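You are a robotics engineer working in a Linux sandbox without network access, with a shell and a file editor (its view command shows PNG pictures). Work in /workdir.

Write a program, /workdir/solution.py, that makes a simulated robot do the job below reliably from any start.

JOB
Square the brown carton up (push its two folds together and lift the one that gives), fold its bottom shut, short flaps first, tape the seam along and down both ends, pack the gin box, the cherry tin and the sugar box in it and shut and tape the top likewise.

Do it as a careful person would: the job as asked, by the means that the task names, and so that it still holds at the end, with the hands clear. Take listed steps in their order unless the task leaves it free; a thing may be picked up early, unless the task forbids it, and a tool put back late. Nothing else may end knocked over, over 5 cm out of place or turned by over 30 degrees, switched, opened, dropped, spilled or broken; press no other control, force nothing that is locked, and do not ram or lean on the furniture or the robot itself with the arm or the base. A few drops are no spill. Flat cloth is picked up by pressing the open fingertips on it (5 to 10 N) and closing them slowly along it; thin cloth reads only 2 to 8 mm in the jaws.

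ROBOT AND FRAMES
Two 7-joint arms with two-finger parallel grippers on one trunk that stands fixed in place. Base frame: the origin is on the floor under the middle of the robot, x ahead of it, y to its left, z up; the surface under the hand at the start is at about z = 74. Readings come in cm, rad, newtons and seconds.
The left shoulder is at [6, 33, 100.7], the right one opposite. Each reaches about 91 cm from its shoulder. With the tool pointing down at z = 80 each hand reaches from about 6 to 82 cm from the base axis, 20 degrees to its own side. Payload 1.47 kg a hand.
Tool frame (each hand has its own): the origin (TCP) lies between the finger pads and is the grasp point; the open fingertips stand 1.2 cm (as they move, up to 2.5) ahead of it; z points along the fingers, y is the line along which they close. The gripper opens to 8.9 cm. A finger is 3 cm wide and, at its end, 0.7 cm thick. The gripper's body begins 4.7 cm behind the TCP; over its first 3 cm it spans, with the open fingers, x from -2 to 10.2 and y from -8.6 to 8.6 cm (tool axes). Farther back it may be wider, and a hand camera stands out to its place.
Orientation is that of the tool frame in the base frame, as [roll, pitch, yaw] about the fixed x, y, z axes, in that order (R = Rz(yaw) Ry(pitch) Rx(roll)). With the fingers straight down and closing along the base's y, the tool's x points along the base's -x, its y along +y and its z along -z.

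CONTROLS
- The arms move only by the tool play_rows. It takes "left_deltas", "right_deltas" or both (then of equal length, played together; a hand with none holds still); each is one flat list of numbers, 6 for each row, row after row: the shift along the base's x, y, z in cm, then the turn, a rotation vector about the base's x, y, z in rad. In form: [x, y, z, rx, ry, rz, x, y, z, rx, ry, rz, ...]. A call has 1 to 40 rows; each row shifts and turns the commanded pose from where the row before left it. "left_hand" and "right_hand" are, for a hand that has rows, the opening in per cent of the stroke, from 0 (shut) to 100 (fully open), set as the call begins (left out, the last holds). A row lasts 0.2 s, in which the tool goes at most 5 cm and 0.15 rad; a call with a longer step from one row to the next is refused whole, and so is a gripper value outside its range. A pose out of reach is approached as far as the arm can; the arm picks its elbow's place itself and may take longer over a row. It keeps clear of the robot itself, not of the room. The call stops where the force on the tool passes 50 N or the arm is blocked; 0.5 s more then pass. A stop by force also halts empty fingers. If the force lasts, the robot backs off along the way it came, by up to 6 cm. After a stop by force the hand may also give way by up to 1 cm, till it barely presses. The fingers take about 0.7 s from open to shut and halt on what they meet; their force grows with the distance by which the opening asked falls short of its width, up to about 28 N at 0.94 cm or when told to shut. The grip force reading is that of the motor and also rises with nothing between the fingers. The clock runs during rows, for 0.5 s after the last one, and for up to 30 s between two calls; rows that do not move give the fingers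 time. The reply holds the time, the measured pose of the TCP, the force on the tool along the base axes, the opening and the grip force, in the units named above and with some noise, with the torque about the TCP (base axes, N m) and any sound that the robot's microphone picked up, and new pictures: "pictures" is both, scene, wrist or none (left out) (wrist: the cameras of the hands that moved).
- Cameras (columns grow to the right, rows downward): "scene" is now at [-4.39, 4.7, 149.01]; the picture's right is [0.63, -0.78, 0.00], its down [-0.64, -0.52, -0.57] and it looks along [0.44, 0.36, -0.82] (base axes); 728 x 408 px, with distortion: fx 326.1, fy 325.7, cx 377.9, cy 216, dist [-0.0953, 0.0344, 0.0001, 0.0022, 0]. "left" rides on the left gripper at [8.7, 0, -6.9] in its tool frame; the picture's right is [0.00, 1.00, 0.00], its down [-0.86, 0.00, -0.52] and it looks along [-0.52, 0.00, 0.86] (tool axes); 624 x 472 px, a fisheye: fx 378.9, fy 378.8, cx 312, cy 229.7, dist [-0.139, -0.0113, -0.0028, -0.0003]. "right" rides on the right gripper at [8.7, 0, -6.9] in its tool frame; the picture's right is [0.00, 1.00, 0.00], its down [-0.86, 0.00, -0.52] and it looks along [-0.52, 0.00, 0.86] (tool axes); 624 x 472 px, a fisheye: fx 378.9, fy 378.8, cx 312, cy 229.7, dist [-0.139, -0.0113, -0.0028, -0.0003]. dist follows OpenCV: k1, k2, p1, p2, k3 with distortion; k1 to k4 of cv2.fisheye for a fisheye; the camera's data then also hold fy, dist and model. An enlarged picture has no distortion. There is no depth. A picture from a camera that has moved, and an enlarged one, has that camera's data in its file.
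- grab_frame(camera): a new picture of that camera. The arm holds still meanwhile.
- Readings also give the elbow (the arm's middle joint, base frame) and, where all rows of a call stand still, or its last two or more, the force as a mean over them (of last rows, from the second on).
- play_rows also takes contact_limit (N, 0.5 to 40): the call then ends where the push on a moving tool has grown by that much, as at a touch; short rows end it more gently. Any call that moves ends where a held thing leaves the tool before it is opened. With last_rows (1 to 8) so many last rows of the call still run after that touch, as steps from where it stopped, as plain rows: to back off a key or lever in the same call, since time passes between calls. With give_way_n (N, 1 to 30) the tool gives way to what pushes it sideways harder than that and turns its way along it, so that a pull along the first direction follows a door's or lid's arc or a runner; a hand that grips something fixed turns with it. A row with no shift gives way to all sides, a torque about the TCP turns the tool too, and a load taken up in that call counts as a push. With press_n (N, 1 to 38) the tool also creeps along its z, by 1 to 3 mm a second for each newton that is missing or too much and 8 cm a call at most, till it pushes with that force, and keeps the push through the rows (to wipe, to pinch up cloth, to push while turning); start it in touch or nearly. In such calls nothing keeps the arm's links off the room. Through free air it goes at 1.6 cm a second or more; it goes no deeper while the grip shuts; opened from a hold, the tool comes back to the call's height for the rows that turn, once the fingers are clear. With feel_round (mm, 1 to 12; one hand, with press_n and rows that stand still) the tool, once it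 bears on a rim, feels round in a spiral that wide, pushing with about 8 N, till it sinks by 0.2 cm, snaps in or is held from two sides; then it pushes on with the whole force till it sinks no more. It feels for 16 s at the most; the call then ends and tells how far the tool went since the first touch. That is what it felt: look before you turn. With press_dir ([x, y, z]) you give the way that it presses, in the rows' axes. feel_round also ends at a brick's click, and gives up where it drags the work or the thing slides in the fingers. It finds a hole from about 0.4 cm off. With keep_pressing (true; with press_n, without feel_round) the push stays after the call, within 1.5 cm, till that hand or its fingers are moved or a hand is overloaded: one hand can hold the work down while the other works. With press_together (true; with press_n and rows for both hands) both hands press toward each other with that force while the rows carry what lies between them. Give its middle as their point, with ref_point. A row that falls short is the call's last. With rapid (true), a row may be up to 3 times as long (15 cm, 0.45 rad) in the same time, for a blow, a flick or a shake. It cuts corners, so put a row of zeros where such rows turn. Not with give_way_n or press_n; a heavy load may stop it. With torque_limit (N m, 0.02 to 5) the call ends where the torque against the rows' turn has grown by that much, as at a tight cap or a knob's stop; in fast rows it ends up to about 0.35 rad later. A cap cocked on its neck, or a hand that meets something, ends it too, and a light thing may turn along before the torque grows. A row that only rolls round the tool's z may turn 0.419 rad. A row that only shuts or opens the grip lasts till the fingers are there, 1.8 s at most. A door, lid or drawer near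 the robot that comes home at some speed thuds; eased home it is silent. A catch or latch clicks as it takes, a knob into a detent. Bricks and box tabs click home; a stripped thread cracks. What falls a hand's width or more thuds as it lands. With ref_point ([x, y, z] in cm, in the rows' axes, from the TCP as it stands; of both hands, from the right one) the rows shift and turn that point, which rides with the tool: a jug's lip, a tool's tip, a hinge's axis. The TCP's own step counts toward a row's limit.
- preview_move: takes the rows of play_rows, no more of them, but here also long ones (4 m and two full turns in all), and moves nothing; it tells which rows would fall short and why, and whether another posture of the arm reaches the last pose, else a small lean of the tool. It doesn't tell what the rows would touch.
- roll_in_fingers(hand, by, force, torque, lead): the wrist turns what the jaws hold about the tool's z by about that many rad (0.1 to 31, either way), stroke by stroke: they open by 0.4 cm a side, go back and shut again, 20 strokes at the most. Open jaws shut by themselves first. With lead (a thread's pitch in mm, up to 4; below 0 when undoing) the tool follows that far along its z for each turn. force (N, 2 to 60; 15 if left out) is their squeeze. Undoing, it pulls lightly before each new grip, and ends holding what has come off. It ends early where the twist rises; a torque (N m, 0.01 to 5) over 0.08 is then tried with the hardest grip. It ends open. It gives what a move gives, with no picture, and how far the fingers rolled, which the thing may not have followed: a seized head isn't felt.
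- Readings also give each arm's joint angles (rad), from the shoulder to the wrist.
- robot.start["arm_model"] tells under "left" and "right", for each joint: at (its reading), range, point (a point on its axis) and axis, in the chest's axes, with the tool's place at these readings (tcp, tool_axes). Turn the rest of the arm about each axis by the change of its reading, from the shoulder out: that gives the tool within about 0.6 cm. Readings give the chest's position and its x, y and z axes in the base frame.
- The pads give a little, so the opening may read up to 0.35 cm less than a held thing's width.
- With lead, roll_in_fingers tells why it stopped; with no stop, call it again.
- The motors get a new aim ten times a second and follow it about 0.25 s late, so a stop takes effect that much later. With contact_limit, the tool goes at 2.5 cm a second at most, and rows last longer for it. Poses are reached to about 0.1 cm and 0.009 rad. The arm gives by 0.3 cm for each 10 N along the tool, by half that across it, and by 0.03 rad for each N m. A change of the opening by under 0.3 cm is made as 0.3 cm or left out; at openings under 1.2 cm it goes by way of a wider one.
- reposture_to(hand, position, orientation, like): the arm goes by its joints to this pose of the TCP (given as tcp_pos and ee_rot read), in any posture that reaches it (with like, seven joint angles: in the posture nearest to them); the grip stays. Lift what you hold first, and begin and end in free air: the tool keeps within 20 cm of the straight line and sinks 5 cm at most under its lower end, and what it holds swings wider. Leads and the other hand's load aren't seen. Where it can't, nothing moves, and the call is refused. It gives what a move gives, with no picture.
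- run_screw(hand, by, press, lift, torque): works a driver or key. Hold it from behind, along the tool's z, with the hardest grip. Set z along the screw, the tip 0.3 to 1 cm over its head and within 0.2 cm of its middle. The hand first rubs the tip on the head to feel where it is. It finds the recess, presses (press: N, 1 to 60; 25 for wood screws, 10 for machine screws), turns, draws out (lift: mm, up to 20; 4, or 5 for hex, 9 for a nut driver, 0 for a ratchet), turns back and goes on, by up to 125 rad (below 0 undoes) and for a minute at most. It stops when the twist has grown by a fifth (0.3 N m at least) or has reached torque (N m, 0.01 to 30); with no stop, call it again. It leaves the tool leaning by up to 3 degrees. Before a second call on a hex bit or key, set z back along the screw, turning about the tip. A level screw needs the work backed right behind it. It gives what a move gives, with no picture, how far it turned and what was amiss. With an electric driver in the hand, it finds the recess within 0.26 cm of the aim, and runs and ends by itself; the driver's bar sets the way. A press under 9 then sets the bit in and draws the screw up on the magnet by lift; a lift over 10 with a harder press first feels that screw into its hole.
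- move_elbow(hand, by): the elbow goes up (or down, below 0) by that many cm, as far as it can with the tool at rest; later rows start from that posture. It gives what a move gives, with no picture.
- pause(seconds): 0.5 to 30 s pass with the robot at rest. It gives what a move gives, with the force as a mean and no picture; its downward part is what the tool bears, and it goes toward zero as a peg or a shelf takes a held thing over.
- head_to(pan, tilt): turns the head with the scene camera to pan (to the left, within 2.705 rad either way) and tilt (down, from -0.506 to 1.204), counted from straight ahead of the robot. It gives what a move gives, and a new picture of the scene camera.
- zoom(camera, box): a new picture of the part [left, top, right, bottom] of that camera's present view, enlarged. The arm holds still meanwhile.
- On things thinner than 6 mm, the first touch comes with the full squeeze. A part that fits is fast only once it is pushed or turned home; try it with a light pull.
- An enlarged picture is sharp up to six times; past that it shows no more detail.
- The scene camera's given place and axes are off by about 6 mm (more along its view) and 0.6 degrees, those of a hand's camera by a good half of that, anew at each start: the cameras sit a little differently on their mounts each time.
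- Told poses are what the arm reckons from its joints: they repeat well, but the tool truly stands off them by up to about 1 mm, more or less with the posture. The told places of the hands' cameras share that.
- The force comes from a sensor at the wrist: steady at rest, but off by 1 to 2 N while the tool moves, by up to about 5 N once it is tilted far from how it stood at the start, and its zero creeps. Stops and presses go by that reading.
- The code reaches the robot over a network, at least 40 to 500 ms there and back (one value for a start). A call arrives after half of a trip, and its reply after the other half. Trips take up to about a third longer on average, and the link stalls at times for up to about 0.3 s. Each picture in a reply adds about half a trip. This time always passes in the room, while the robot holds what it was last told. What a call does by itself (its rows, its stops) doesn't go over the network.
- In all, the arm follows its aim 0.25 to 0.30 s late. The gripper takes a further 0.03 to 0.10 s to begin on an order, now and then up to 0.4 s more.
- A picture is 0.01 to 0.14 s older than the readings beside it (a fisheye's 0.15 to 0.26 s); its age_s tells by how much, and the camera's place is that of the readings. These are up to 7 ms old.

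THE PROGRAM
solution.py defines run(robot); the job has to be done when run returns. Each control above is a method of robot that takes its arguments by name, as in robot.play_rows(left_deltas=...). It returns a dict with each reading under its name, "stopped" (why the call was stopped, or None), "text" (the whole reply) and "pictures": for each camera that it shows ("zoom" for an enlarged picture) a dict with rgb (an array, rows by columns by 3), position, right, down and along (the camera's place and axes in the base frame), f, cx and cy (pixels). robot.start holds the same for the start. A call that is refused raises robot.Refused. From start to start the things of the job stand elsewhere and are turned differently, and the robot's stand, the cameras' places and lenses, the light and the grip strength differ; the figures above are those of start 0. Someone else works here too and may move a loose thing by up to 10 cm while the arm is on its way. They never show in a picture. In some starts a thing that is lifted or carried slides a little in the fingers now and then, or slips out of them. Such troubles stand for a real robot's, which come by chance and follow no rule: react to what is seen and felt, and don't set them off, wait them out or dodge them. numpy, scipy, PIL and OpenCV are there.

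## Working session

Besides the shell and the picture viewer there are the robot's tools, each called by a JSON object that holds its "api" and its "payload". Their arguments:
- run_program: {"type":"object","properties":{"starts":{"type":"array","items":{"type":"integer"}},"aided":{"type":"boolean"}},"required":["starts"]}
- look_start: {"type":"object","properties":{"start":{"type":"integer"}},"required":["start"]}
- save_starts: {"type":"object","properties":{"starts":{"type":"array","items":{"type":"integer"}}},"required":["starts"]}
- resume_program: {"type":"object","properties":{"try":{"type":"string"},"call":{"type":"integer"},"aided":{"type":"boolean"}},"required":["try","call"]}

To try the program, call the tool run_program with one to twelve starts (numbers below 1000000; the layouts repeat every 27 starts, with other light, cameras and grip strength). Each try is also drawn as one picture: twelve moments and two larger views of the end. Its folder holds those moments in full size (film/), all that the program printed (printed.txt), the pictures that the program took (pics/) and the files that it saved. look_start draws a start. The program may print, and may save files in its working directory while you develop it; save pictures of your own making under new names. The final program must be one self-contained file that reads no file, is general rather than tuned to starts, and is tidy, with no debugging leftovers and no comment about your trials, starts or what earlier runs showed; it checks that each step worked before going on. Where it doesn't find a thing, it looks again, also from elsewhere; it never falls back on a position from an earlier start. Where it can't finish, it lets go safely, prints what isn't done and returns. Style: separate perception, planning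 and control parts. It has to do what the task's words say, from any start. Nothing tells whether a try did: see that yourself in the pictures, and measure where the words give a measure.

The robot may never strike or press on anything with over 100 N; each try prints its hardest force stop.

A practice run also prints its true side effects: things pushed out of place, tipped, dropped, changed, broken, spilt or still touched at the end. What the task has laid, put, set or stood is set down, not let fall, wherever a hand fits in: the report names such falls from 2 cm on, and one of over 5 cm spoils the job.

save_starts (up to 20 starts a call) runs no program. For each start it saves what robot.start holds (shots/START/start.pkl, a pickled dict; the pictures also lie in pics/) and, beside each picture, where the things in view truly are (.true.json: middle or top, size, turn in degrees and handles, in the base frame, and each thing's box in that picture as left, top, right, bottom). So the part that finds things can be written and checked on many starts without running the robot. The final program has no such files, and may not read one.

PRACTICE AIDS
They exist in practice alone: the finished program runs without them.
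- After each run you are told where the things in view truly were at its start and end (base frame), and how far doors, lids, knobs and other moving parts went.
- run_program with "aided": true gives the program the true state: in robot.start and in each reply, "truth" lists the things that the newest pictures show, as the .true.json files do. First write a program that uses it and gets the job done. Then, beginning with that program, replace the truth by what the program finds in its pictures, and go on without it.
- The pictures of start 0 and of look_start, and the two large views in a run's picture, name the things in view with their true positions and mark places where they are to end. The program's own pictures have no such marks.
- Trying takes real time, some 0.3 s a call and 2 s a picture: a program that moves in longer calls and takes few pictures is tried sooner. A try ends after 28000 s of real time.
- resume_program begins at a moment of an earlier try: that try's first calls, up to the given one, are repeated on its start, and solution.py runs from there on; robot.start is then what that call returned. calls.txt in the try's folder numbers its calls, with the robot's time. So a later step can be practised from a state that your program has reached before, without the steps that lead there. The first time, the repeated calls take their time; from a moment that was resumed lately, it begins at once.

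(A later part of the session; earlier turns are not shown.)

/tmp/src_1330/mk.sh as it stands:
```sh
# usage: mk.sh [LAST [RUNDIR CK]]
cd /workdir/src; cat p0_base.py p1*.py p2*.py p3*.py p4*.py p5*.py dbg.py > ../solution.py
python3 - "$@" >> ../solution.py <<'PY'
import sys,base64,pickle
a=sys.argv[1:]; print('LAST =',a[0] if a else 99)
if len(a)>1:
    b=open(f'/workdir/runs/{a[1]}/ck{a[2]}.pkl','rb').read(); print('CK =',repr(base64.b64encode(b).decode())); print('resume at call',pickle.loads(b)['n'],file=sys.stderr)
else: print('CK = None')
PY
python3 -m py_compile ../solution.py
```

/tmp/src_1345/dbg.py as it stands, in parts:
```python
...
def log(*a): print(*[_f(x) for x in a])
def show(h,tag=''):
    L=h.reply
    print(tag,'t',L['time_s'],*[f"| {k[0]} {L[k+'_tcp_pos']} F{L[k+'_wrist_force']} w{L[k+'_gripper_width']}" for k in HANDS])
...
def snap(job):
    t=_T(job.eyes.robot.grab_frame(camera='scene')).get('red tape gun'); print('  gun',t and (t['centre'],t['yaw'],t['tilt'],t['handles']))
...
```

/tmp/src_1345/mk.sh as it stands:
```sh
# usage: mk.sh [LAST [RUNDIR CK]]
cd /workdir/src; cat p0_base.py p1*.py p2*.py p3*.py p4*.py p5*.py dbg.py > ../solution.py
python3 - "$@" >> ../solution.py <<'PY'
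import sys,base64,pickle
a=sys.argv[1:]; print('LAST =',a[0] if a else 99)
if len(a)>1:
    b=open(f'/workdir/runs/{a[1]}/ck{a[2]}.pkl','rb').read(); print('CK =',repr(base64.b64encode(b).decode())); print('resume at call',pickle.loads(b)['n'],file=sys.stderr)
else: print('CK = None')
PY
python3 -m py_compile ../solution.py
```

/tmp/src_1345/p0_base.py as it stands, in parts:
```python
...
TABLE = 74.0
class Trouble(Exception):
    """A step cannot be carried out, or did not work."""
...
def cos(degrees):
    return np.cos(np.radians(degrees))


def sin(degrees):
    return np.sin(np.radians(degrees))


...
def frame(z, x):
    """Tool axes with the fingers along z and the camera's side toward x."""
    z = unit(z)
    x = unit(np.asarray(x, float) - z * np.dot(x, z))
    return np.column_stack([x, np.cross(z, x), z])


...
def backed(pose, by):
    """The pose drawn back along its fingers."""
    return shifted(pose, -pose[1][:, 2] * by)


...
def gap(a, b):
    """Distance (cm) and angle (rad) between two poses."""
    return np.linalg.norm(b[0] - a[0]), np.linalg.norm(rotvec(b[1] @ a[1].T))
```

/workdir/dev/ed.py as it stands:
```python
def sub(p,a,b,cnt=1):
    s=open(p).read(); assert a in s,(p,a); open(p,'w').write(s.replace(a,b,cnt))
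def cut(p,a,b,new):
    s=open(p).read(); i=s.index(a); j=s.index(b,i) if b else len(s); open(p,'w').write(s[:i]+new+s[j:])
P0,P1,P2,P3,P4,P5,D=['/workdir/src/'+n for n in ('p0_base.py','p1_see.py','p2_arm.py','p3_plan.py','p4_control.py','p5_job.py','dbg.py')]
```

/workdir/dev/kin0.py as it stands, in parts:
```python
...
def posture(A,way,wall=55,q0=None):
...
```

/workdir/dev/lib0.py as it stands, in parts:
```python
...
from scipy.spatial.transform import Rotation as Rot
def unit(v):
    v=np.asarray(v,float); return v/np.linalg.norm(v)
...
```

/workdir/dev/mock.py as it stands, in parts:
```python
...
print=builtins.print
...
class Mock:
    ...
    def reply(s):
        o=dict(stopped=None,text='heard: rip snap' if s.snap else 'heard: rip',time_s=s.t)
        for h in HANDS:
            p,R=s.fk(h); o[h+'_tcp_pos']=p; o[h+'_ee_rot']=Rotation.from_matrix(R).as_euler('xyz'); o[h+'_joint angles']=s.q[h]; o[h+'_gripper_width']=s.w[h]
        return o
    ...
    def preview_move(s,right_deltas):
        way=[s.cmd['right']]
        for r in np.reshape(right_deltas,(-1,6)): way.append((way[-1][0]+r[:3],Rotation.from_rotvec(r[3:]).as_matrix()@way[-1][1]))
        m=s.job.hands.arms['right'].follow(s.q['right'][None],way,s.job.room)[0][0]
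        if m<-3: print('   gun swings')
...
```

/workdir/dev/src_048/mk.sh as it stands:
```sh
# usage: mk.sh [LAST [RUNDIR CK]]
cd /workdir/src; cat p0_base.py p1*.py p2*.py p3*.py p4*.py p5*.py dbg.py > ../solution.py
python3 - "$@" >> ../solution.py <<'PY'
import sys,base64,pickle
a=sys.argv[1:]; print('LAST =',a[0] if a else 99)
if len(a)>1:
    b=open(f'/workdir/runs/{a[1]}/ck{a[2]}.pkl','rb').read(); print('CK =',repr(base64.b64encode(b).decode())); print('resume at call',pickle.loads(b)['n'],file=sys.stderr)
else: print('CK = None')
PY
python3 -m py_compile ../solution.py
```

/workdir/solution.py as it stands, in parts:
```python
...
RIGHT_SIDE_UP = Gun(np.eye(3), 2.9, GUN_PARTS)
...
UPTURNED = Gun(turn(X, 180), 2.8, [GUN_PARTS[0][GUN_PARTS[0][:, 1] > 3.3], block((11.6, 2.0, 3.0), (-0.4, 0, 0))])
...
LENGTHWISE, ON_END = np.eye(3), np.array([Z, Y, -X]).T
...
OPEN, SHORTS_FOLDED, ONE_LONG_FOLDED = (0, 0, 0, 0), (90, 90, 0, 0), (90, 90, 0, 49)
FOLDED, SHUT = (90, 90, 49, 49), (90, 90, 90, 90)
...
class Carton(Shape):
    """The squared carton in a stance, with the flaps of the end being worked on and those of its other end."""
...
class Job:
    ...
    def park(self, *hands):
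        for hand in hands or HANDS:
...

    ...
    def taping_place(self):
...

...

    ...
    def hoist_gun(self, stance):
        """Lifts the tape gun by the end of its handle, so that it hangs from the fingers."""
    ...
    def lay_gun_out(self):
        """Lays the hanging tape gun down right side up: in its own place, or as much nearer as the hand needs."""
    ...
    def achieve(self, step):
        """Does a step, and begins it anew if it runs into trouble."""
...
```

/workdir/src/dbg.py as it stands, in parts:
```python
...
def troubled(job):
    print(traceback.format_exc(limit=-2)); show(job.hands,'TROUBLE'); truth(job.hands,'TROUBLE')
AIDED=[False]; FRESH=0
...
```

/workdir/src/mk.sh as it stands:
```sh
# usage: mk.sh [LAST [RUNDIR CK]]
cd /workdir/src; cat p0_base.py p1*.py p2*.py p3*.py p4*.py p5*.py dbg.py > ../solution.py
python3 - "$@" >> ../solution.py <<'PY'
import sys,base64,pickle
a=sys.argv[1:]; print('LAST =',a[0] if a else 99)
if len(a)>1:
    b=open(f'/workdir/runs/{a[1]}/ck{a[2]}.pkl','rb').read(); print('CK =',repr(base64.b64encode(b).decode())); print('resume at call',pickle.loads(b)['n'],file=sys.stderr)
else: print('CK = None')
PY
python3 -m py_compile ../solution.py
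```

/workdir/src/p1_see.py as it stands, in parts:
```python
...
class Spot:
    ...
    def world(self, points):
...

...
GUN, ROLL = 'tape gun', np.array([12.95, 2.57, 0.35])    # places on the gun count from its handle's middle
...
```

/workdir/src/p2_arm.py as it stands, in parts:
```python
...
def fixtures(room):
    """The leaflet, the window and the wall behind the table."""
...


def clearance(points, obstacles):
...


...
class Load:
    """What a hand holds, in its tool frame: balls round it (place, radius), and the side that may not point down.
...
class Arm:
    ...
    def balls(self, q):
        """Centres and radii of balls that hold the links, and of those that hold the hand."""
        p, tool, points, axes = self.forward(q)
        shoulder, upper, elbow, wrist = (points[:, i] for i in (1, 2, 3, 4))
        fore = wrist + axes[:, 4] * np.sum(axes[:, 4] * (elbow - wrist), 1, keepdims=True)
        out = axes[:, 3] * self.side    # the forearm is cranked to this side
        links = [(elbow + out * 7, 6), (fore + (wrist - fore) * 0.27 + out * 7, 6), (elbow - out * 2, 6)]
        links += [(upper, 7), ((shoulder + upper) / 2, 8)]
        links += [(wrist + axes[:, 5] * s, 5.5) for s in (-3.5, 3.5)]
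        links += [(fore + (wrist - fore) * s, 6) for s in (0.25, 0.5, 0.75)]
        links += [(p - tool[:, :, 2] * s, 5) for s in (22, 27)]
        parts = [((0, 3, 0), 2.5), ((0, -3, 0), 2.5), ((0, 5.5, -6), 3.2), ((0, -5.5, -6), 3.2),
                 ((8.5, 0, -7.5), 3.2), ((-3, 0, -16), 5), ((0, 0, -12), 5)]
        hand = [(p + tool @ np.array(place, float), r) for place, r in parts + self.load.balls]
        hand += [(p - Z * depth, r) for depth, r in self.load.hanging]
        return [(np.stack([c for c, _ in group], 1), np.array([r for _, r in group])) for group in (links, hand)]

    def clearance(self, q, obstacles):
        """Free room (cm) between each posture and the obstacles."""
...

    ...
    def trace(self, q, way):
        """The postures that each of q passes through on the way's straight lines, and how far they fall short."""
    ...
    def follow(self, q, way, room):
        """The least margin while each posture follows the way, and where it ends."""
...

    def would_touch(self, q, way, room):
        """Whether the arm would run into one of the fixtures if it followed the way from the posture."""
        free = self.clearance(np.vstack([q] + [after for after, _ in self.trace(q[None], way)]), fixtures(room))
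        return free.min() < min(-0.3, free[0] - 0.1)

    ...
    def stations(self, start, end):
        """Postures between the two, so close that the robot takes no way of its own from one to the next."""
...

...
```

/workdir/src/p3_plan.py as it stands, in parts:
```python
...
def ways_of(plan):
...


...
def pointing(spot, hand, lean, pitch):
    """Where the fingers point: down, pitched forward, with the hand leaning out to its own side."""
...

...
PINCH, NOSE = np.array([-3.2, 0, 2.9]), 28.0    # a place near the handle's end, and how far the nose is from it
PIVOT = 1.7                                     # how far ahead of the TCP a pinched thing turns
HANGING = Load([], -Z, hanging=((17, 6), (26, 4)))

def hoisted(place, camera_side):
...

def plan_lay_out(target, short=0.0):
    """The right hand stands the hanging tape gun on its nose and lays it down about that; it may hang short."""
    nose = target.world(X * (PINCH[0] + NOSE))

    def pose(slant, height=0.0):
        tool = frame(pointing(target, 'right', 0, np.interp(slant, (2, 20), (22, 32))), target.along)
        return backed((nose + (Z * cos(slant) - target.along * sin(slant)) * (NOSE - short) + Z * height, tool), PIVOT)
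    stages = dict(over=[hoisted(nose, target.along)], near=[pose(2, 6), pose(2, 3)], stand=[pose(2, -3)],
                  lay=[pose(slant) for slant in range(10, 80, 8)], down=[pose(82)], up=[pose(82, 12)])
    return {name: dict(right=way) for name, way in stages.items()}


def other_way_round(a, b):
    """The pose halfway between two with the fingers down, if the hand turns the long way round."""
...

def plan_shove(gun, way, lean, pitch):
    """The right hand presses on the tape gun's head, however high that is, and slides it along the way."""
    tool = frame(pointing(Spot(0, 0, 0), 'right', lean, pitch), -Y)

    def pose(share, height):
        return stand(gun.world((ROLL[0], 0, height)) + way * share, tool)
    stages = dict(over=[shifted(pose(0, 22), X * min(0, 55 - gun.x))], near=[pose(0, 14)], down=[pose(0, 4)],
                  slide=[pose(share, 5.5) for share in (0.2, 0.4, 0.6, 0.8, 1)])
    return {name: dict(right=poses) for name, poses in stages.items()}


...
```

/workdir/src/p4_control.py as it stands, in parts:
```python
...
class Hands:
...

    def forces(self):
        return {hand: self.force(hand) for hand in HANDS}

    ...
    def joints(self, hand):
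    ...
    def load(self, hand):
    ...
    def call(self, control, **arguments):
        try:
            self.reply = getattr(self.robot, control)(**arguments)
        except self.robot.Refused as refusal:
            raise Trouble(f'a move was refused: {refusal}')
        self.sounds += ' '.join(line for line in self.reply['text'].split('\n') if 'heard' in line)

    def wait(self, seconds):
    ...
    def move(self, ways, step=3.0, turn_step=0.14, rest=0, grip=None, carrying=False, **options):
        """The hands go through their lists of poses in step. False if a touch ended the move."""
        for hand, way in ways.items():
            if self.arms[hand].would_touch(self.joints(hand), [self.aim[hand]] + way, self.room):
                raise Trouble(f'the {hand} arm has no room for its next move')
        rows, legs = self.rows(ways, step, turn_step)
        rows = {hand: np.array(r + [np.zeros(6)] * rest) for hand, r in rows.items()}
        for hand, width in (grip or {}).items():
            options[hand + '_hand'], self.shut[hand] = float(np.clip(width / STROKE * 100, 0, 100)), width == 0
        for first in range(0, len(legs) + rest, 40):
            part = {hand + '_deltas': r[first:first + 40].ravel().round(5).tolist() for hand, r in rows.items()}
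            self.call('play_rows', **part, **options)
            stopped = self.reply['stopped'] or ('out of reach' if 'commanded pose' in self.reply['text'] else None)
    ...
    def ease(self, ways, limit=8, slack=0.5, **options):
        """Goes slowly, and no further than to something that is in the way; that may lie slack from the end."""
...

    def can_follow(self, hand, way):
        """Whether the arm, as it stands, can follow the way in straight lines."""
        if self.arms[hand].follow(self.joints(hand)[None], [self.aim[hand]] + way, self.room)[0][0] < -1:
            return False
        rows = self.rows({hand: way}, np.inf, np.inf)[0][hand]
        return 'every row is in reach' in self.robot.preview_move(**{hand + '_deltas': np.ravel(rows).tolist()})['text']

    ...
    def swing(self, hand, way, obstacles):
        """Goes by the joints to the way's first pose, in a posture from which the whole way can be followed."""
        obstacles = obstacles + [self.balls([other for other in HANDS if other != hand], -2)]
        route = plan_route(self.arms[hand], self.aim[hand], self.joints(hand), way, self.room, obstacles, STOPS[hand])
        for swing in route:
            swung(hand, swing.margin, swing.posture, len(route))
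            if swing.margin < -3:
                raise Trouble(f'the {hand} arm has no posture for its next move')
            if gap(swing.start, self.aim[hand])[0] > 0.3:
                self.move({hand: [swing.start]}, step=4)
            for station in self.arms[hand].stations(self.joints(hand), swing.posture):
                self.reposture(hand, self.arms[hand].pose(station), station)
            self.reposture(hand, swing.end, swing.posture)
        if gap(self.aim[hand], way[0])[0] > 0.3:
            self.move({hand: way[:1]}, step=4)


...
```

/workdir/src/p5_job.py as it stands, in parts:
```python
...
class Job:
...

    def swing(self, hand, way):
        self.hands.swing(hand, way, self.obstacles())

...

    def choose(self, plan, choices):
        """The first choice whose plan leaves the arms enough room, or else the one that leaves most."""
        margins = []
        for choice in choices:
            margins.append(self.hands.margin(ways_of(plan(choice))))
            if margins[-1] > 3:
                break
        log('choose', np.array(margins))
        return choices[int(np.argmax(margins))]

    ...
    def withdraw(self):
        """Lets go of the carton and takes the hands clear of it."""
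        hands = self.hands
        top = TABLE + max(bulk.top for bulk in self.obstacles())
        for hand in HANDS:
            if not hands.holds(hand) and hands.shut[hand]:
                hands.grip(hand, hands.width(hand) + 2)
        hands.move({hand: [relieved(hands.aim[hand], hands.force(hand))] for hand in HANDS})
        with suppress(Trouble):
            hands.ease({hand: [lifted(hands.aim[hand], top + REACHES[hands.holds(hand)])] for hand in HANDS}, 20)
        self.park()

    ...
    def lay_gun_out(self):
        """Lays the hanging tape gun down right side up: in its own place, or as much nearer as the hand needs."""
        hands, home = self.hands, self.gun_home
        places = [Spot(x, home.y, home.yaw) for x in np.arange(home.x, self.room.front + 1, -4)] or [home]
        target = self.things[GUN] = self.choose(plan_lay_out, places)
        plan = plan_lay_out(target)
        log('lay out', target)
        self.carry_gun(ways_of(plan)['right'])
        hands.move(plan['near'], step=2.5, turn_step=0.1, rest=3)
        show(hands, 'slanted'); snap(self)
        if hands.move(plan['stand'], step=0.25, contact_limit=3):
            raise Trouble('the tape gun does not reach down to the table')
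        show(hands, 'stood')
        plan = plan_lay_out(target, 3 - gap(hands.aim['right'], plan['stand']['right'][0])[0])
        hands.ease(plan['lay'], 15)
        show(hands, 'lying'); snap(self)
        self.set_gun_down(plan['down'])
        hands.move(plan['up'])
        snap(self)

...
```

```bash
cd /workdir; cat > /tmp/e4.py <<'E'
exec(open('/workdir/dev/ed.py').read())
cut(P3,"def plan_lay_out(","def plan_shove(",'''def plan_lay_out(target, hang=0.0, short=0.0):
    """The right hand stands the hanging tape gun on its nose, slanted forward, and lays it down about that.
    With the fingers straight down, the nose hangs forward by the angle hang; it may hang short."""
    nose, first = target.world(X * (PINCH[0] + NOSE)), max(hang - 6, 2)

    def pose(slant, height=0.0):
        pitch = np.interp(slant, (first, 70), (max(12 - hang, 24), np.interp(target.x, (42, 56), (12, 30))))
        place = nose + (Z * cos(slant) - target.along * sin(slant)) * (NOSE - short) + Z * height
        return backed((place, frame(pointing(target, 'right', 0, pitch), target.along)), PIVOT)
    stages = dict(over=[hoisted(target.world(X * 8), target.along)], near=[pose(first, 7), pose(first, 3)],
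                  stand=[pose(first, -3)], lay=[pose(slant) for slant in np.linspace(first, 80, 11)[1:]],
                  down=[pose(84)], up=[pose(84, 12)])
    return {name: dict(right=way) for name, way in stages.items()}


''')
sub(P3,"HANGING = Load(","GUN_MOMENT = 0.67                               # N m, of the gun's weight about that place\nHANGING = Load(")
sub(P2,"hand += [(p - Z * depth, r) for depth, r in self.load.hanging]","hand += [(p - Z * np.minimum(depth, p[:, 2:] - TABLE), r) for depth, r in self.load.hanging]")
sub(P4,'''    def forces(self):''','''    def torque(self, hand):
        return np.array(self.reply[hand + '_ft_torque'], float)

    def forces(self):''')
sub(P0,'''def unit(v):''','''class Refusal(Trouble):
    """The robot has refused a call, and nothing has moved."""


def unit(v):''')
sub(P4,"raise Trouble(f'a move was refused: {refusal}')","raise Refusal(f'a move was refused: {refusal}')")
cut(P4,"    def can_follow(","    def swing(",'''    def in_reach(self, hand, way):
        """Whether the robot says that the arm, as it stands, gets along the way in straight lines."""
        rows = self.rows({hand: way}, np.inf, np.inf)[0][hand]
        return 'every row is in reach' in self.robot.preview_move(**{hand + '_deltas': np.ravel(rows).tolist()})['text']

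    def can_follow(self, hand, way):
        """Whether the arm, as it stands, can follow the way with room to spare."""
        margin = self.arms[hand].follow(self.joints(hand)[None], [self.aim[hand]] + way, self.room)[0][0]
        return margin > -0.5 and self.in_reach(hand, way)

    def reposture(self, hand, pose, **options):
        self.call('reposture_to', hand=hand, position=pose[0].tolist(),
                  orientation=Rotation.from_matrix(pose[1]).as_euler('xyz').tolist(), **options)
        self.aim[hand] = self.pose(hand)
        if self.reply['stopped']:
            raise Trouble(f'a move did not get to its end: {self.reply["stopped"]}')

    def take_posture(self, hand, pose, posture, obstacles):
        """Goes by the joints to the pose, in the posture. If the robot finds no way to that, the hand goes straight
        to the pose; failing that, in a posture of the robot's choice."""
        arm = self.arms[hand]
        try:
            for station in arm.stations(self.joints(hand), posture):
                self.reposture(hand, arm.pose(station), like=station.tolist())
            self.reposture(hand, pose, like=posture.tolist())
        except Refusal:
            log('The posture was refused', hand, self.joints(hand), posture)
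            straight = not arm.would_touch(self.joints(hand), [self.aim[hand], pose], fixtures(self.room) + obstacles)
            if straight and self.in_reach(hand, [pose]):
                self.move({hand: [pose]}, turn_step=0.1)
            else:
                log('The robot chooses')
                self.reposture(hand, pose)

''')
sub(P4,'''            for station in self.arms[hand].stations(self.joints(hand), swing.posture):
                self.reposture(hand, self.arms[hand].pose(station), station)
            self.reposture(hand, swing.end, swing.posture)
''','''            self.take_posture(hand, swing.end, swing.posture, obstacles)
''')
sub(P4,"[self.aim[hand]] + way, self.room):\n                raise","[self.aim[hand]] + way, fixtures(self.room)):\n                raise")
sub(P2,'''    def would_touch(self, q, way, room):
        """Whether the arm would run into one of the fixtures if it followed the way from the posture."""
        free = self.clearance(np.vstack([q] + [after for after, _ in self.trace(q[None], way)]), fixtures(room))
''','''    def would_touch(self, q, way, obstacles):
        """Whether the arm would run into one of the obstacles if it followed the way from the posture."""
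        free = self.clearance(np.vstack([q] + [after for after, _ in self.trace(q[None], way)]), obstacles)
''')
sub(P5,'''        hands = self.hands
        leads = [[], [other_way_round(hands.aim['right'], way[0])]] if hands.load('right') is HANGING else [[]]
        for lead in leads:
            if hands.can_follow('right', lead + way):
                return hands.move(dict(right=lead + way[:1]), step=2.5, turn_step=0.1)
        log('The gun has to swing', hands.joints('right'))
        self.swing('right', way)
''','''        if self.hands.can_follow('right', way):
            self.hands.move(dict(right=way[:1]), step=2.5, turn_step=0.1)
        else:
            log('The gun has to swing', self.hands.joints('right'))
            self.swing('right', way)
''')
sub(P5,"def choose(self, plan, choices):","def choose(self, plan, choices, enough=3):")
sub(P5,"if margins[-1] > 3:","if margins[-1] > enough:")
cut(P5,"        target = self.things[GUN] = self.choose(plan_lay_out","        hands.ease(plan['lay']",'''        target = self.things[GUN] = self.choose(plan_lay_out, places, enough=1)
        self.swing('right', ways_of(plan_lay_out(target))['right'])
        hands.wait(1)
        hang = np.degrees(np.arcsin(np.clip(hands.torque('right') @ target.across / GUN_MOMENT, -0.7, 0.7)))
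        log('lay out', target, hang, hands.torque('right')); snap(self)
        plan = plan_lay_out(target, hang)
        hands.move(plan['near'], step=2.5, turn_step=0.1, rest=3)
        show(hands, 'slanted'); log(hands.torque('right')); snap(self)
        if hands.move(plan['stand'], step=0.25, contact_limit=3):
            raise Trouble('the tape gun does not reach down to the table')
        show(hands, 'stood')
        plan = plan_lay_out(target, hang, 3 - gap(hands.aim['right'], plan['stand']['right'][0])[0])
''')
sub(D,"print(traceback.format_exc(limit=-2)); show","print(traceback.format_exc(limit=-2,chain=False)); show")
E
python3 /tmp/e4.py; grep -n "other_way_round" src/*.py; sh src/mk.sh 0; (python3 dev/mock.py -r 15 18 8 > /tmp/m1.txt 2>&1 & python3 dev/mock.py -r 2 17 22 > /tmp/m2.txt 2>&1; wait); cat /tmp/m1.txt /tmp/m2.txt | grep -v "getting at" | cut -c1-130
```

```text
start 15 front 49 left 52 back 88
   0 survey (64.1 9.1 -18.9) l=-2.3 mast3/repo
Traceback (most recent call last):
  File "/workdir/dev/mock.py", line 133, in <module>
    if a[0]!='-': trial(int(a))
                  ~~~~~^^^^^^^^
  File "/workdir/dev/mock.py", line 127, in trial
    try: step()
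         ~~~~^^
  File "/workdir/dev/mock.py", line 84, in rescue
    try: job.hoist_gun(stance); n=r.nrep; job.lay_gun_out()
                                          ~~~~~~~~~~~~~~~^^
  File "/workdir/solution.py", line 2013, in lay_gun_out
    hang = np.degrees(np.arcsin(np.clip(hands.torque('right') @ target.across / GUN_MOMENT, -0.7, 0.7)))
                                        ~~~~~~~~~~~~^^^^^^^^^
  File "/workdir/solution.py", line 1321, in torque
    return np.array(self.reply[hand + '_ft_torque'], float)
                    ~~~~~~~~~~^^^^^^^^^^^^^^^^^^^^^
KeyError: 'right_ft_torque'
start 2 front 38 left 47 back 74
   split 1 r 2 [ 1.9 -0.7 -1.3  1.6 -0.6  1.7 -2.6] [-0.1  0.3  0.2  1.3 -0.1  1.6  0. ]
Traceback (most recent call last):
  File "/workdir/dev/mock.py", line 133, in <module>
    if a[0]!='-': trial(int(a))
                  ~~~~~^^^^^^^^
  File "/workdir/dev/mock.py", line 127, in trial
    try: step()
         ~~~~^^
  File "/workdir/dev/mock.py", line 84, in rescue
    try: job.hoist_gun(stance); n=r.nrep; job.lay_gun_out()
                                          ~~~~~~~~~~~~~~~^^
  File "/workdir/solution.py", line 2013, in lay_gun_out
    hang = np.degrees(np.arcsin(np.clip(hands.torque('right') @ target.across / GUN_MOMENT, -0.7, 0.7)))
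                                        ~~~~~~~~~~~~^^^^^^^^^
  File "/workdir/solution.py", line 1321, in torque
    return np.array(self.reply[hand + '_ft_torque'], float)
                    ~~~~~~~~~~^^^^^^^^^^^^^^^^^^^^^
KeyError: 'right_ft_torque'
```

```bash
cd /workdir; sed -i "s/o\[h+'_joint angles'\]=s.q\[h\];/o[h+'_joint angles']=s.q[h]; o[h+'_ft_torque']=np.array([0,[-.4,-.15,.15,.4][int(s.t)%4],0]);/" dev/mock.py; (python3 dev/mock.py -r 15 18 8 > /tmp/m1.txt 2>&1 & python3 dev/mock.py -r 2 17 22 > /tmp/m2.txt 2>&1; wait); cat /tmp/m1.txt /tmp/m2.txt | grep -v "getting at\|split" | cut -c1-130 | sed 's/SWUNG//'
cat > dev/exp_hang.py <<'E'
def EXP(job):
    job.park(); hands=job.hands; home=job.gun_home; job.shape=Carton(LENGTHWISE,FOLDED,OPEN); job.spot=job.taping_place()
    print('== flip'); job.hoist_gun(UPTURNED); job.lay_gun_out(); job.park(); snap(job)
    print('== rescue'); job.achieve(job.return_gun); snap(job)
    print('== same side'); job.hoist_gun(RIGHT_SIDE_UP); job.lay_gun_out()
E
cat dev/exp_hang.py >> solution.py
```

```text
start 15 front 49 left 52 back 88
   0 survey (64.1 9.1 -18.9) l=-2.3 mast3/repo
     True (72.3 -21.8 0.0) -> (55.0 -26.6 -1.2) 
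   1 rescue (60.2 -2.2 -19.1) jump=0.5 
     True (72.9 -24.3 -34.3) -> (55.0 -26.6 -1.2) 
   2 rescue (60.2 -2.2 -19.1) jump=0.4 
     False (90.5 -32.9 172.7) -> (90.5 -32.9 172.7) 
     False (72.3 -42.4 80.0) -> (55.0 -26.6 -1.2) 
     True (81.8 -16.7 -94.7) -> (81.8 -16.7 -94.7) 
   sim 198 cpu 9 repostures 17
start 18 front 18 left 58 back 66
     True (37.8 -19.1 0.0) -> (38.2 -9.7 -19.0) 
     True (34.6 -3.0 -28.0) -> (34.6 -3.0 -28.0) 
     False (57.1 -16.8 -177.0) -> (38.2 -9.7 -19.0) 
     False (51.5 -4.0 -80.0) -> (38.2 -9.7 -19.0) 
     True (60.2 -2.9 -118.4) -> (60.2 -2.9 -118.4) 
   sim 209 cpu 7 repostures 19
start 8 front 48 left 47 back 98
     True (57.6 -22.8 0.0) -> (55.1 -24.5 -9.1) 
     True (56.6 -28.5 24.3) -> (55.1 -24.5 -9.1) 
     False (85.0 -36.3 151.4) -> (55.1 -24.5 -9.1) 
     False (66.9 -42.6 80.0) -> (55.1 -24.5 -9.1) 
     True (68.4 -12.0 -93.9) -> (68.4 -12.0 -93.9) 
   sim 257 cpu 8 repostures 20
start 2 front 38 left 47 back 74
     True (56.4 -29.0 0.0) -> (53.3 -29.2 5.7) 
     True (50.4 -20.6 -40.2) -> (53.3 -29.2 5.7) 
     False (76.7 -35.8 130.6) -> (53.3 -29.2 5.7) 
     False (61.7 -16.2 -80.0) -> (53.3 -29.2 5.7) 
     True (67.7 -20.2 -109.2) -> (53.3 -29.2 5.7) 
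   sim 310 cpu 9 repostures 23
start 17 front 32 left 51 back 78
     True (51.6 -16.3 0.0) -> (48.6 -22.7 3.1) 
     True (55.8 -30.3 36.1) -> (48.6 -22.7 3.1) 
     False (67.9 -16.1 -121.0) -> (48.6 -22.7 3.1) 
     False (55.3 -14.0 -80.0) -> (48.6 -22.7 3.1) 
     True (64.5 -7.6 -132.2) -> (48.6 -22.7 3.1) 
   sim 309 cpu 9 repostures 23
start 22 front 42 left 47 back 78
     True (66.0 -26.8 0.0) -> (56.7 -29.0 15.2) 
     True (64.8 -26.4 -8.9) -> (56.7 -29.0 15.2) 
   2 rescue (53.8 4.1 -3.3) jump=0.3 
     False (90.9 -28.3 162.2) -> (90.9 -28.3 162.2) 
     False (70.6 -10.1 -80.0) -> (56.7 -29.0 15.2) 
   4 rescue (53.8 4.1 -3.3) r=0.1 sing0/play
     True (75.7 -35.8 93.7) -> (56.7 -29.0 15.2) 
   5 rescue (53.8 4.1 -3.3) jump=0.3 
   sim 261 cpu 10 repostures 21
```

{"api": "run_program", "payload": {"starts": [15,18,2,17], "aided": true}}

```text
start 15: the program ran to its end; ended at 96 s after 39 calls; force stops 0; side effects: kit taper is still touched; picture: runs/076_start15/film.png
truly, at the start (base frame, cm): gin box middle [72.2, 42.8, 75.7], turned 170.0 degrees; brown carton inside top [62.0, 18.3, 82.3], turned -109.0 degrees; cherry tin middle [59.4, 36.4, 76.0], turned 153.0 degrees; sugar box middle [58.4, 45.0, 75.7], turned -3.0 degrees; brown carton back bottom flap middle [52.3, 4.7, 75.1], turned to 0.0 degrees (shut 90.0, open 0.0); brown carton right bottom flap middle [51.4, 0.8, 74.5], turned to -0.0 degrees (shut 90.0, open 0.0); brown carton back wall middle [61.0, 1.7, 75.1], turned to 178.0 degrees (shut 90.0, open 0.0); brown carton back top flap middle [69.6, -1.3, 75.1], turned to 0.0 degrees (shut 90.0, open 0.0); brown carton front bottom flap middle [57.6, 19.8, 74.2], turned to 0.0 degrees (shut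 90.0, open 0.0); brown carton left bottom flap middle [59.3, 23.5, 74.8], turned to 0.0 degrees (shut 90.0, open 0.0); brown carton left wall middle [67.6, 20.6, 74.8], turned to 2.0 degrees (shut 90.0, open 0.0); brown carton front top flap middle [74.9, 13.8, 74.2], turned to 0.0 degrees (shut 90.0, open 0.0)
truly, at the end (base frame, cm): gin box middle [72.2, 42.8, 75.7], turned 170.0 degrees; brown carton inside top [62.0, 18.3, 82.3], turned -109.0 degrees; cherry tin middle [59.4, 36.4, 76.0], turned 153.0 degrees; sugar box middle [58.4, 45.0, 75.7], turned -3.0 degrees; red tape gun middle [73.4, -27.9, 89.2], turned 4.0 degrees; bar caddy middle [77.4, -46.5, 76.9], turned -90.0 degrees; brown carton right top flap middle [67.9, -5.0, 74.5], turned to -0.0 degrees (shut 90.0, open 0.0); brown carton back top flap middle [69.6, -1.3, 75.1], turned to 0.0 degrees (shut 90.0, open 0.0); brown carton right wall middle [59.6, -2.1, 74.5], turned to 2.0 degrees (shut 90.0, open 0.0); brown carton back wall middle [61.0, 1.7, 75.1], turned to 178.0 degrees (shut 90.0, open 0.0); brown carton right bottom flap middle [51.4, 0.8, 74.5], turned to -0.0 degrees (shut 90.0, open 0.0); brown carton back bottom flap middle [52.3, 4.7, 75.1], turned to 0.0 degrees (shut 90.0, open 0.0)
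truly, parts that move: brown carton back bottom flap turns from 90 (shut) to 0 (open) degrees: 0 at the start, 0 to 0 on the way, 0 at the end; brown carton right bottom flap turns from 90 (shut) to 0 (open) degrees: -0 at the start, -0 to -0 on the way, -0 at the end; brown carton back wall turns from 90 (shut) to 0 (open) degrees: 178 at the start, 178 to 178 on the way, 178 at the end; brown carton back top flap turns from 90 (shut) to 0 (open) degrees: 0 at the start, 0 to 0 on the way, 0 at the end; brown carton front bottom flap turns from 90 (shut) to 0 (open) degrees: 0 at the start, 0 to 0 on the way, 0 at the end; brown carton left bottom flap turns from 90 (shut) to 0 (open) degrees: 0 at the start, 0 to 0 on the way, 0 at the end; brown carton left wall turns from 90 (shut) to 0 (open) degrees: 2 at the start, 2 to 2 on the way, 2 at the end; brown carton front top flap turns from 90 (shut) to 0 (open) degrees: 0 at the start, 0 to 0 on the way, 0 at the end
FAILED exp
END after 0 survey call 39 real 128

start 18: the program ran to its end; ended at 82 s after 38 calls; force stops 0; side effects: kit taper is still touched; picture: runs/076_start18/film.png
truly, at the start (base frame, cm): brown carton middle [37.8, 24.4, 74.2], turned -92.0 degrees; gin box middle [58.6, 54.4, 75.7], turned 1.0 degrees; brown carton inside top [33.4, 24.6, 82.3], turned -92.0 degrees; cherry tin middle [39.1, 51.5, 76.0], turned -19.0 degrees; sugar box middle [28.7, 46.4, 75.7], turned 6.0 degrees; brown carton left bottom flap middle [29.3, 28.8, 74.8], turned to 0.0 degrees (shut 90.0, open 0.0); brown carton left wall middle [38.0, 28.4, 74.8], turned to 2.0 degrees (shut 90.0, open 0.0); brown carton left top flap middle [46.7, 28.0, 74.8], turned to 0.0 degrees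 (shut 90.0, open 0.0); brown carton front bottom flap middle [28.7, 24.8, 74.2], turned to 0.0 degrees (shut 90.0, open 0.0); brown carton back wall middle [37.2, 8.4, 75.1], turned to 178.0 degrees (shut 90.0, open 0.0); brown carton back top flap middle [46.3, 8.0, 75.1], turned to 0.0 degrees (shut 90.0, open 0.0); brown carton back bottom flap middle [28.0, 8.8, 75.1], turned to 0.0 degrees (shut 90.0, open 0.0); brown carton front top flap middle [46.9, 24.0, 74.2], turned to 0.0 degrees (shut 90.0, open 0.0); red tape gun middle [47.4, -10.4, 76.9], turned -19.0 degrees; leaflet middle [75.3, 16.8, 87.3], turned -89.0 degrees
truly, at the end (base frame, cm): gin box middle [58.6, 54.4, 75.7], turned 1.0 degrees; brown carton inside top [33.4, 24.6, 82.3], turned -92.0 degrees; cherry tin middle [39.1, 51.5, 76.0], turned -19.0 degrees; sugar box middle [28.7, 46.4, 75.7], turned 6.0 degrees; red tape gun middle [56.5, -16.3, 89.2], turned -5.0 degrees; bar caddy middle [47.4, -36.5, 76.9], turned -90.0 degrees; brown carton back top flap middle [46.3, 8.0, 75.1], turned to 0.0 degrees (shut 90.0, open 0.0); brown carton back wall middle [37.2, 8.4, 75.1], turned to 178.0 degrees (shut 90.0, open 0.0); brown carton left bottom flap middle [29.3, 28.8, 74.8], turned to 0.0 degrees (shut 90.0, open 0.0); leaflet middle [75.3, 16.8, 87.3], turned -89.0 degrees; brown carton front bottom flap middle [28.7, 24.8, 74.2], turned to 0.0 degrees (shut 90.0, open 0.0); brown carton left wall middle [38.0, 28.4, 74.8], turned to 2.0 degrees (shut 90.0, open 0.0); brown carton back bottom flap middle [28.0, 8.8, 75.1], turned to 0.0 degrees (shut 90.0, open 0.0)
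truly, parts that move: brown carton left bottom flap turns from 90 (shut) to 0 (open) degrees: 0 at the start, 0 to 0 on the way, 0 at the end; brown carton left wall turns from 90 (shut) to 0 (open) degrees: 2 at the start, 2 to 2 on the way, 2 at the end; brown carton left top flap turns from 90 (shut) to 0 (open) degrees: 0 at the start, 0 to 0 on the way, 0 at the end; brown carton front bottom flap turns from 90 (shut) to 0 (open) degrees: 0 at the start, 0 to 0 on the way, 0 at the end; brown carton back wall turns from 90 (shut) to 0 (open) degrees: 178 at the start, 178 to 178 on the way, 178 at the end; brown carton back top flap turns from 90 (shut) to 0 (open) degrees: 0 at the start, 0 to 0 on the way, 0 at the end; brown carton back bottom flap turns from 90 (shut) to 0 (open) degrees: 0 at the start, 0 to 0 on the way, 0 at the end; brown carton front top flap turns from 90 (shut) to 0 (open) degrees: 0 at the start, 0 to 0 on the way, 0 at the end
FAILED exp
END after 0 survey call 38 real 115

start 2: the program ran to its end; ended at 96 s after 38 calls; force stops 0; side effects: kit taper is still touched; picture: runs/076_start2/film.png
truly, at the start (base frame, cm): brown carton middle [56.7, 10.7, 74.2], turned -97.0 degrees; gin box middle [69.2, 39.9, 75.7], turned 172.0 degrees; brown carton inside top [52.3, 11.2, 82.3], turned -97.0 degrees; cherry tin middle [54.4, 35.3, 76.0], turned 61.0 degrees; sugar box middle [44.2, 34.0, 75.7], turned -68.0 degrees; brown carton back bottom flap middle [45.6, -4.0, 75.1], turned to 0.0 degrees (shut 90.0, open 0.0); brown carton back wall middle [54.7, -5.2, 75.1], turned to 178.0 degrees (shut 90.0, open 0.0); brown carton back top flap middle [63.7, -6.4, 75.1], turned to 0.0 degrees (shut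 90.0, open 0.0); brown carton front bottom flap middle [47.6, 11.8, 74.2], turned to 0.0 degrees (shut 90.0, open 0.0); brown carton left bottom flap middle [48.5, 15.7, 74.8], turned to 0.0 degrees (shut 90.0, open 0.0); brown carton left wall middle [57.2, 14.6, 74.8], turned to 2.0 degrees (shut 90.0, open 0.0); red tape gun middle [61.3, -26.1, 76.9], turned 5.0 degrees; brown carton front top flap middle [65.7, 9.5, 74.2], turned to 0.0 degrees (shut 90.0, open 0.0); brown carton left top flap middle [65.9, 13.5, 74.8], turned to 0.0 degrees (shut 90.0, open 0.0)
truly, at the end (base frame, cm): gin box middle [69.2, 39.9, 75.7], turned 172.0 degrees; brown carton inside top [52.3, 11.2, 82.3], turned -97.0 degrees; cherry tin middle [54.4, 35.3, 76.0], turned 61.0 degrees; sugar box middle [44.2, 34.0, 75.7], turned -68.0 degrees; red tape gun middle [71.1, -28.1, 89.1], turned 12.0 degrees; brown carton back top flap middle [63.7, -6.4, 75.1], turned to 0.0 degrees (shut 90.0, open 0.0); bar caddy middle [67.4, -51.5, 76.9], turned -90.0 degrees; brown carton back wall middle [54.7, -5.2, 75.1], turned to 178.0 degrees (shut 90.0, open 0.0); brown carton right bottom flap middle [45.5, -8.1, 74.5], turned to -0.0 degrees (shut 90.0, open 0.0); brown carton back bottom flap middle [45.6, -4.0, 75.1], turned to 0.0 degrees (shut 90.0, open 0.0)
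truly, parts that move: brown carton back bottom flap turns from 90 (shut) to 0 (open) degrees: 0 at the start, 0 to 0 on the way, 0 at the end; brown carton back wall turns from 90 (shut) to 0 (open) degrees: 178 at the start, 178 to 178 on the way, 178 at the end; brown carton back top flap turns from 90 (shut) to 0 (open) degrees: 0 at the start, 0 to 0 on the way, 0 at the end; brown carton front bottom flap turns from 90 (shut) to 0 (open) degrees: 0 at the start, 0 to 0 on the way, 0 at the end; brown carton left bottom flap turns from 90 (shut) to 0 (open) degrees: 0 at the start, 0 to 0 on the way, 0 at the end; brown carton left wall turns from 90 (shut) to 0 (open) degrees: 2 at the start, 2 to 2 on the way, 2 at the end; brown carton front top flap turns from 90 (shut) to 0 (open) degrees: 0 at the start, 0 to 0 on the way, 0 at the end; brown carton left top flap turns from 90 (shut) to 0 (open) degrees: 0 at the start, 0 to 0 on the way, 0 at the end
FAILED exp
END after 0 survey call 38 real 124

start 17: the program ran to its end; ended at 223 s after 95 calls; force stops 0; side effects: none; picture: runs/076_start17/film.png
truly, at the start (base frame, cm): brown carton middle [50.8, 13.4, 74.2], turned -75.0 degrees; gin box middle [72.8, 44.0, 75.7], turned -76.0 degrees; brown carton inside top [46.5, 12.3, 82.3], turned -75.0 degrees; cherry tin middle [44.6, 40.4, 76.0], turned 12.0 degrees; sugar box middle [44.5, 32.6, 75.7], turned -3.0 degrees; brown carton back bottom flap middle [46.1, -4.4, 75.1], turned to 0.0 degrees (shut 90.0, open 0.0); brown carton front bottom flap middle [41.9, 11.0, 74.2], turned to 0.0 degrees (shut 90.0, open 0.0); brown carton back wall middle [54.9, -2.0, 75.1], turned to 178.0 degrees (shut 90.0, open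 0.0); brown carton left bottom flap middle [41.3, 15.0, 74.8], turned to 0.0 degrees (shut 90.0, open 0.0); brown carton left wall middle [49.7, 17.3, 74.8], turned to 2.0 degrees (shut 90.0, open 0.0); brown carton back top flap middle [63.8, 0.4, 75.1], turned to 0.0 degrees (shut 90.0, open 0.0); brown carton front top flap middle [59.6, 15.8, 74.2], turned to 0.0 degrees (shut 90.0, open 0.0); brown carton left top flap middle [58.2, 19.6, 74.8], turned to 0.0 degrees (shut 90.0, open 0.0); red tape gun middle [58.6, -20.3, 76.9], turned 3.0 degrees
truly, at the end (base frame, cm): gin box middle [72.8, 44.0, 75.7], turned -76.0 degrees; brown carton inside top [46.5, 12.3, 82.3], turned -75.0 degrees; cherry tin middle [44.6, 40.4, 76.0], turned 12.0 degrees; sugar box middle [44.5, 32.6, 75.7], turned -3.0 degrees; red tape gun middle [60.4, -20.3, 76.9], turned 3.0 degrees; brown carton right bottom flap middle [47.6, -8.2, 74.5], turned to -0.0 degrees (shut 90.0, open 0.0); brown carton back bottom flap middle [46.1, -4.4, 75.1], turned to 0.0 degrees (shut 90.0, open 0.0); brown carton right wall middle [56.0, -5.9, 74.5], turned to 2.0 degrees (shut 90.0, open 0.0); brown carton back wall middle [54.9, -2.0, 75.1], turned to 178.0 degrees (shut 90.0, open 0.0); brown carton right top flap middle [64.4, -3.6, 74.5], turned to -0.0 degrees (shut 90.0, open 0.0); bar caddy middle [62.4, -46.5, 76.9], turned -90.0 degrees; brown carton back top flap middle [63.8, 0.4, 75.1], turned to 0.0 degrees (shut 90.0, open 0.0); brown carton front bottom flap middle [41.9, 11.0, 74.2], turned to 0.0 degrees (shut 90.0, open 0.0); brown carton left bottom flap middle [41.3, 15.0, 74.8], turned to 0.0 degrees (shut 90.0, open 0.0); brown carton left wall middle [49.7, 17.3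, 74.8], turned to 2.0 degrees (shut 90.0, open 0.0); brown carton front top flap middle [59.6, 15.8, 74.2], turned to 0.0 degrees (shut 90.0, open 0.0)
truly, parts that move: brown carton back bottom flap turns from 90 (shut) to 0 (open) degrees: 0 at the start, 0 to 0 on the way, 0 at the end; brown carton front bottom flap turns from 90 (shut) to 0 (open) degrees: 0 at the start, 0 to 0 on the way, 0 at the end; brown carton back wall turns from 90 (shut) to 0 (open) degrees: 178 at the start, 178 to 178 on the way, 178 at the end; brown carton left bottom flap turns from 90 (shut) to 0 (open) degrees: 0 at the start, 0 to 0 on the way, 0 at the end; brown carton left wall turns from 90 (shut) to 0 (open) degrees: 2 at the start, 2 to 2 on the way, 2 at the end; brown carton back top flap turns from 90 (shut) to 0 (open) degrees: 0 at the start, 0 to 0 on the way, 0 at the end; brown carton front top flap turns from 90 (shut) to 0 (open) degrees: 0 at the start, 0 to 0 on the way, 0 at the end; brown carton left top flap turns from 90 (shut) to 0 (open) degrees: 0 at the start, 0 to 0 on the way, 0 at the end
END after 0 survey call 95 real 331
```

```bash
cd /workdir; for s in 15 18 2 17; do echo "--- $s"; sed -n '/== flip/,$p' runs/076_start$s/log.txt | grep -v "repo\|^choose\|^STOP\|^at t\|^sight\|^  File\|^    \|^Trace\|^$\|^stood\|gun None\|slip h\|^gripped" | sed 's/| l \[[^|]*|/|/; s/ t [0-9.]* | r//; s/F\[.*//; s/, \[\[.*//' | tr '\n' ';' | cut -c1-2200; echo; done
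```

```text
--- 15
== flip;hoist (66.8 -26.3 -1.0);hoisted [60.02, -26.33, 112.03] ;  gun ([65.2, -24.7, 99.4], -2.0, 65;lay out (54.8 -26.3 -1.0) -20.81 [ 0.11 -0.24  0.  ];  gun ([54.9, -27.9, 99.3], 178.0, 65;slanted [77.62, -26.57, 106.37] ;[ 0.05  0.12 -0.04];  gun ([80.0, -28.2, 92.8], 3.0, 97;<run_path>.Trouble: something is in the way of a hand;FAILED exp;END after 0 survey call 39 real 128;

--- 18
== flip;hoist (38.1 -9.1 -18.5);hoisted [35.01, -8.07, 112.0] ;  gun ([42.9, -9.0, 100.2], -19.0, 52;lay out (38.1 -9.1 -18.5) -36.49 [-0.12 -0.38  0.01];  gun ([38.0, -11.0, 100.0], 162.0, 54;slanted [59.42, -16.19, 106.12] ;[ 0.09  0.17 -0.01];  gun ([62.4, -19.0, 92.4], -18.0, 101;<run_path>.Trouble: something is in the way of a hand;FAILED exp;END after 0 survey call 38 real 115;

--- 2
== flip;hoist (52.3 -28.5 5.7);hoisted [49.05, -28.9, 112.03] ;  gun ([54.7, -26.8, 99.1], 4.0, 63;lay out (52.3 -28.5 5.7) -24.39 [ 0.18 -0.26  0.02];  gun ([54.5, -30.0, 99.1], -176.0, 63;slanted [74.93, -26.29, 106.19] ;[0.11 0.22 0.04];  gun ([78.1, -27.7, 92.4], 8.0, 99;<run_path>.Trouble: something is in the way of a hand;FAILED exp;END after 0 survey call 38 real 124;

--- 17
== flip;hoist (49.6 -22.6 3.6);hoisted [46.39, -22.85, 112.12] ;  gun ([49.8, -20.9, 98.2], 2.0, 74;lay out (49.6 -22.6 3.6) -15.83 [ 0.05 -0.18  0.01];  gun ([54.1, -23.9, 98.1], -179.0, 74;slanted [72.4, -21.09, 106.42] ;[-0.01  0.15 -0.03];  gun ([75.7, -22.5, 92.5], 6.0, 101;lying [46.39, -22.74, 80.52] ;  gun ([59.6, -23.6, 77.7], 4.0, 176;laid [46.21, -22.74, 78.67] ;  gun ([59.2, -23.5, 76.7], 4.0, 176;== rescue;find tape gun (50.4 -22.3 1.2) 0.76 upturned ;hoist (50.4 -22.3 1.2);hoisted [47.24, -22.5, 112.12] ;  gun ([49.3, -23.9, 98.1], 5.0, 103;lay out (49.6 -22.6 3.6) -8.89 [-0.1  -0.11  0.01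];  gun ([55.5, -20.6, 98.0], -174.0, 103;slanted [72.61, -21.19, 106.48] ;[-0.16  0.2  -0.02];  gun ([76.2, -19.3, 92.9], 1.0, 80;lying [46.82, -22.76, 80.32] ;  gun ([59.8, -20.3, 78.1], 3.0, 5;laid [46.52, -22.73, 78.05] ;  gun ([59.5, -20.2, 76.9], 3.0, 0;  gun ([59.5, -20.2, 76.9], 3.0, 0;== same side;hoist (50.6 -22.6 3.7);hoisted [47.38, -22.86, 112.0] ;  gun ([50.2, -21.0, 98.0], 1.0, 77;lay out (49.6 -22.6 3.6) 16.22 [-0.12  0.18  0.01];  gun ([60.4, -20.3, 97.9], 1.0, 77;slanted [68.58, -21.32, 106.11] ;[-0.16  0.33 -0.01];  gun ([75.7, -19.2, 93.7], 3.0, 60;lying [47.4, -22.73, 80.35] ;  gun ([60.6, -20.3, 77.8], 3.0, 4;laid [47.22, -22.72, 78.57] ;  gun ([60.4, -20.3, 76.9], 3.0, 0;END after 0 survey call 95 real 331;
```

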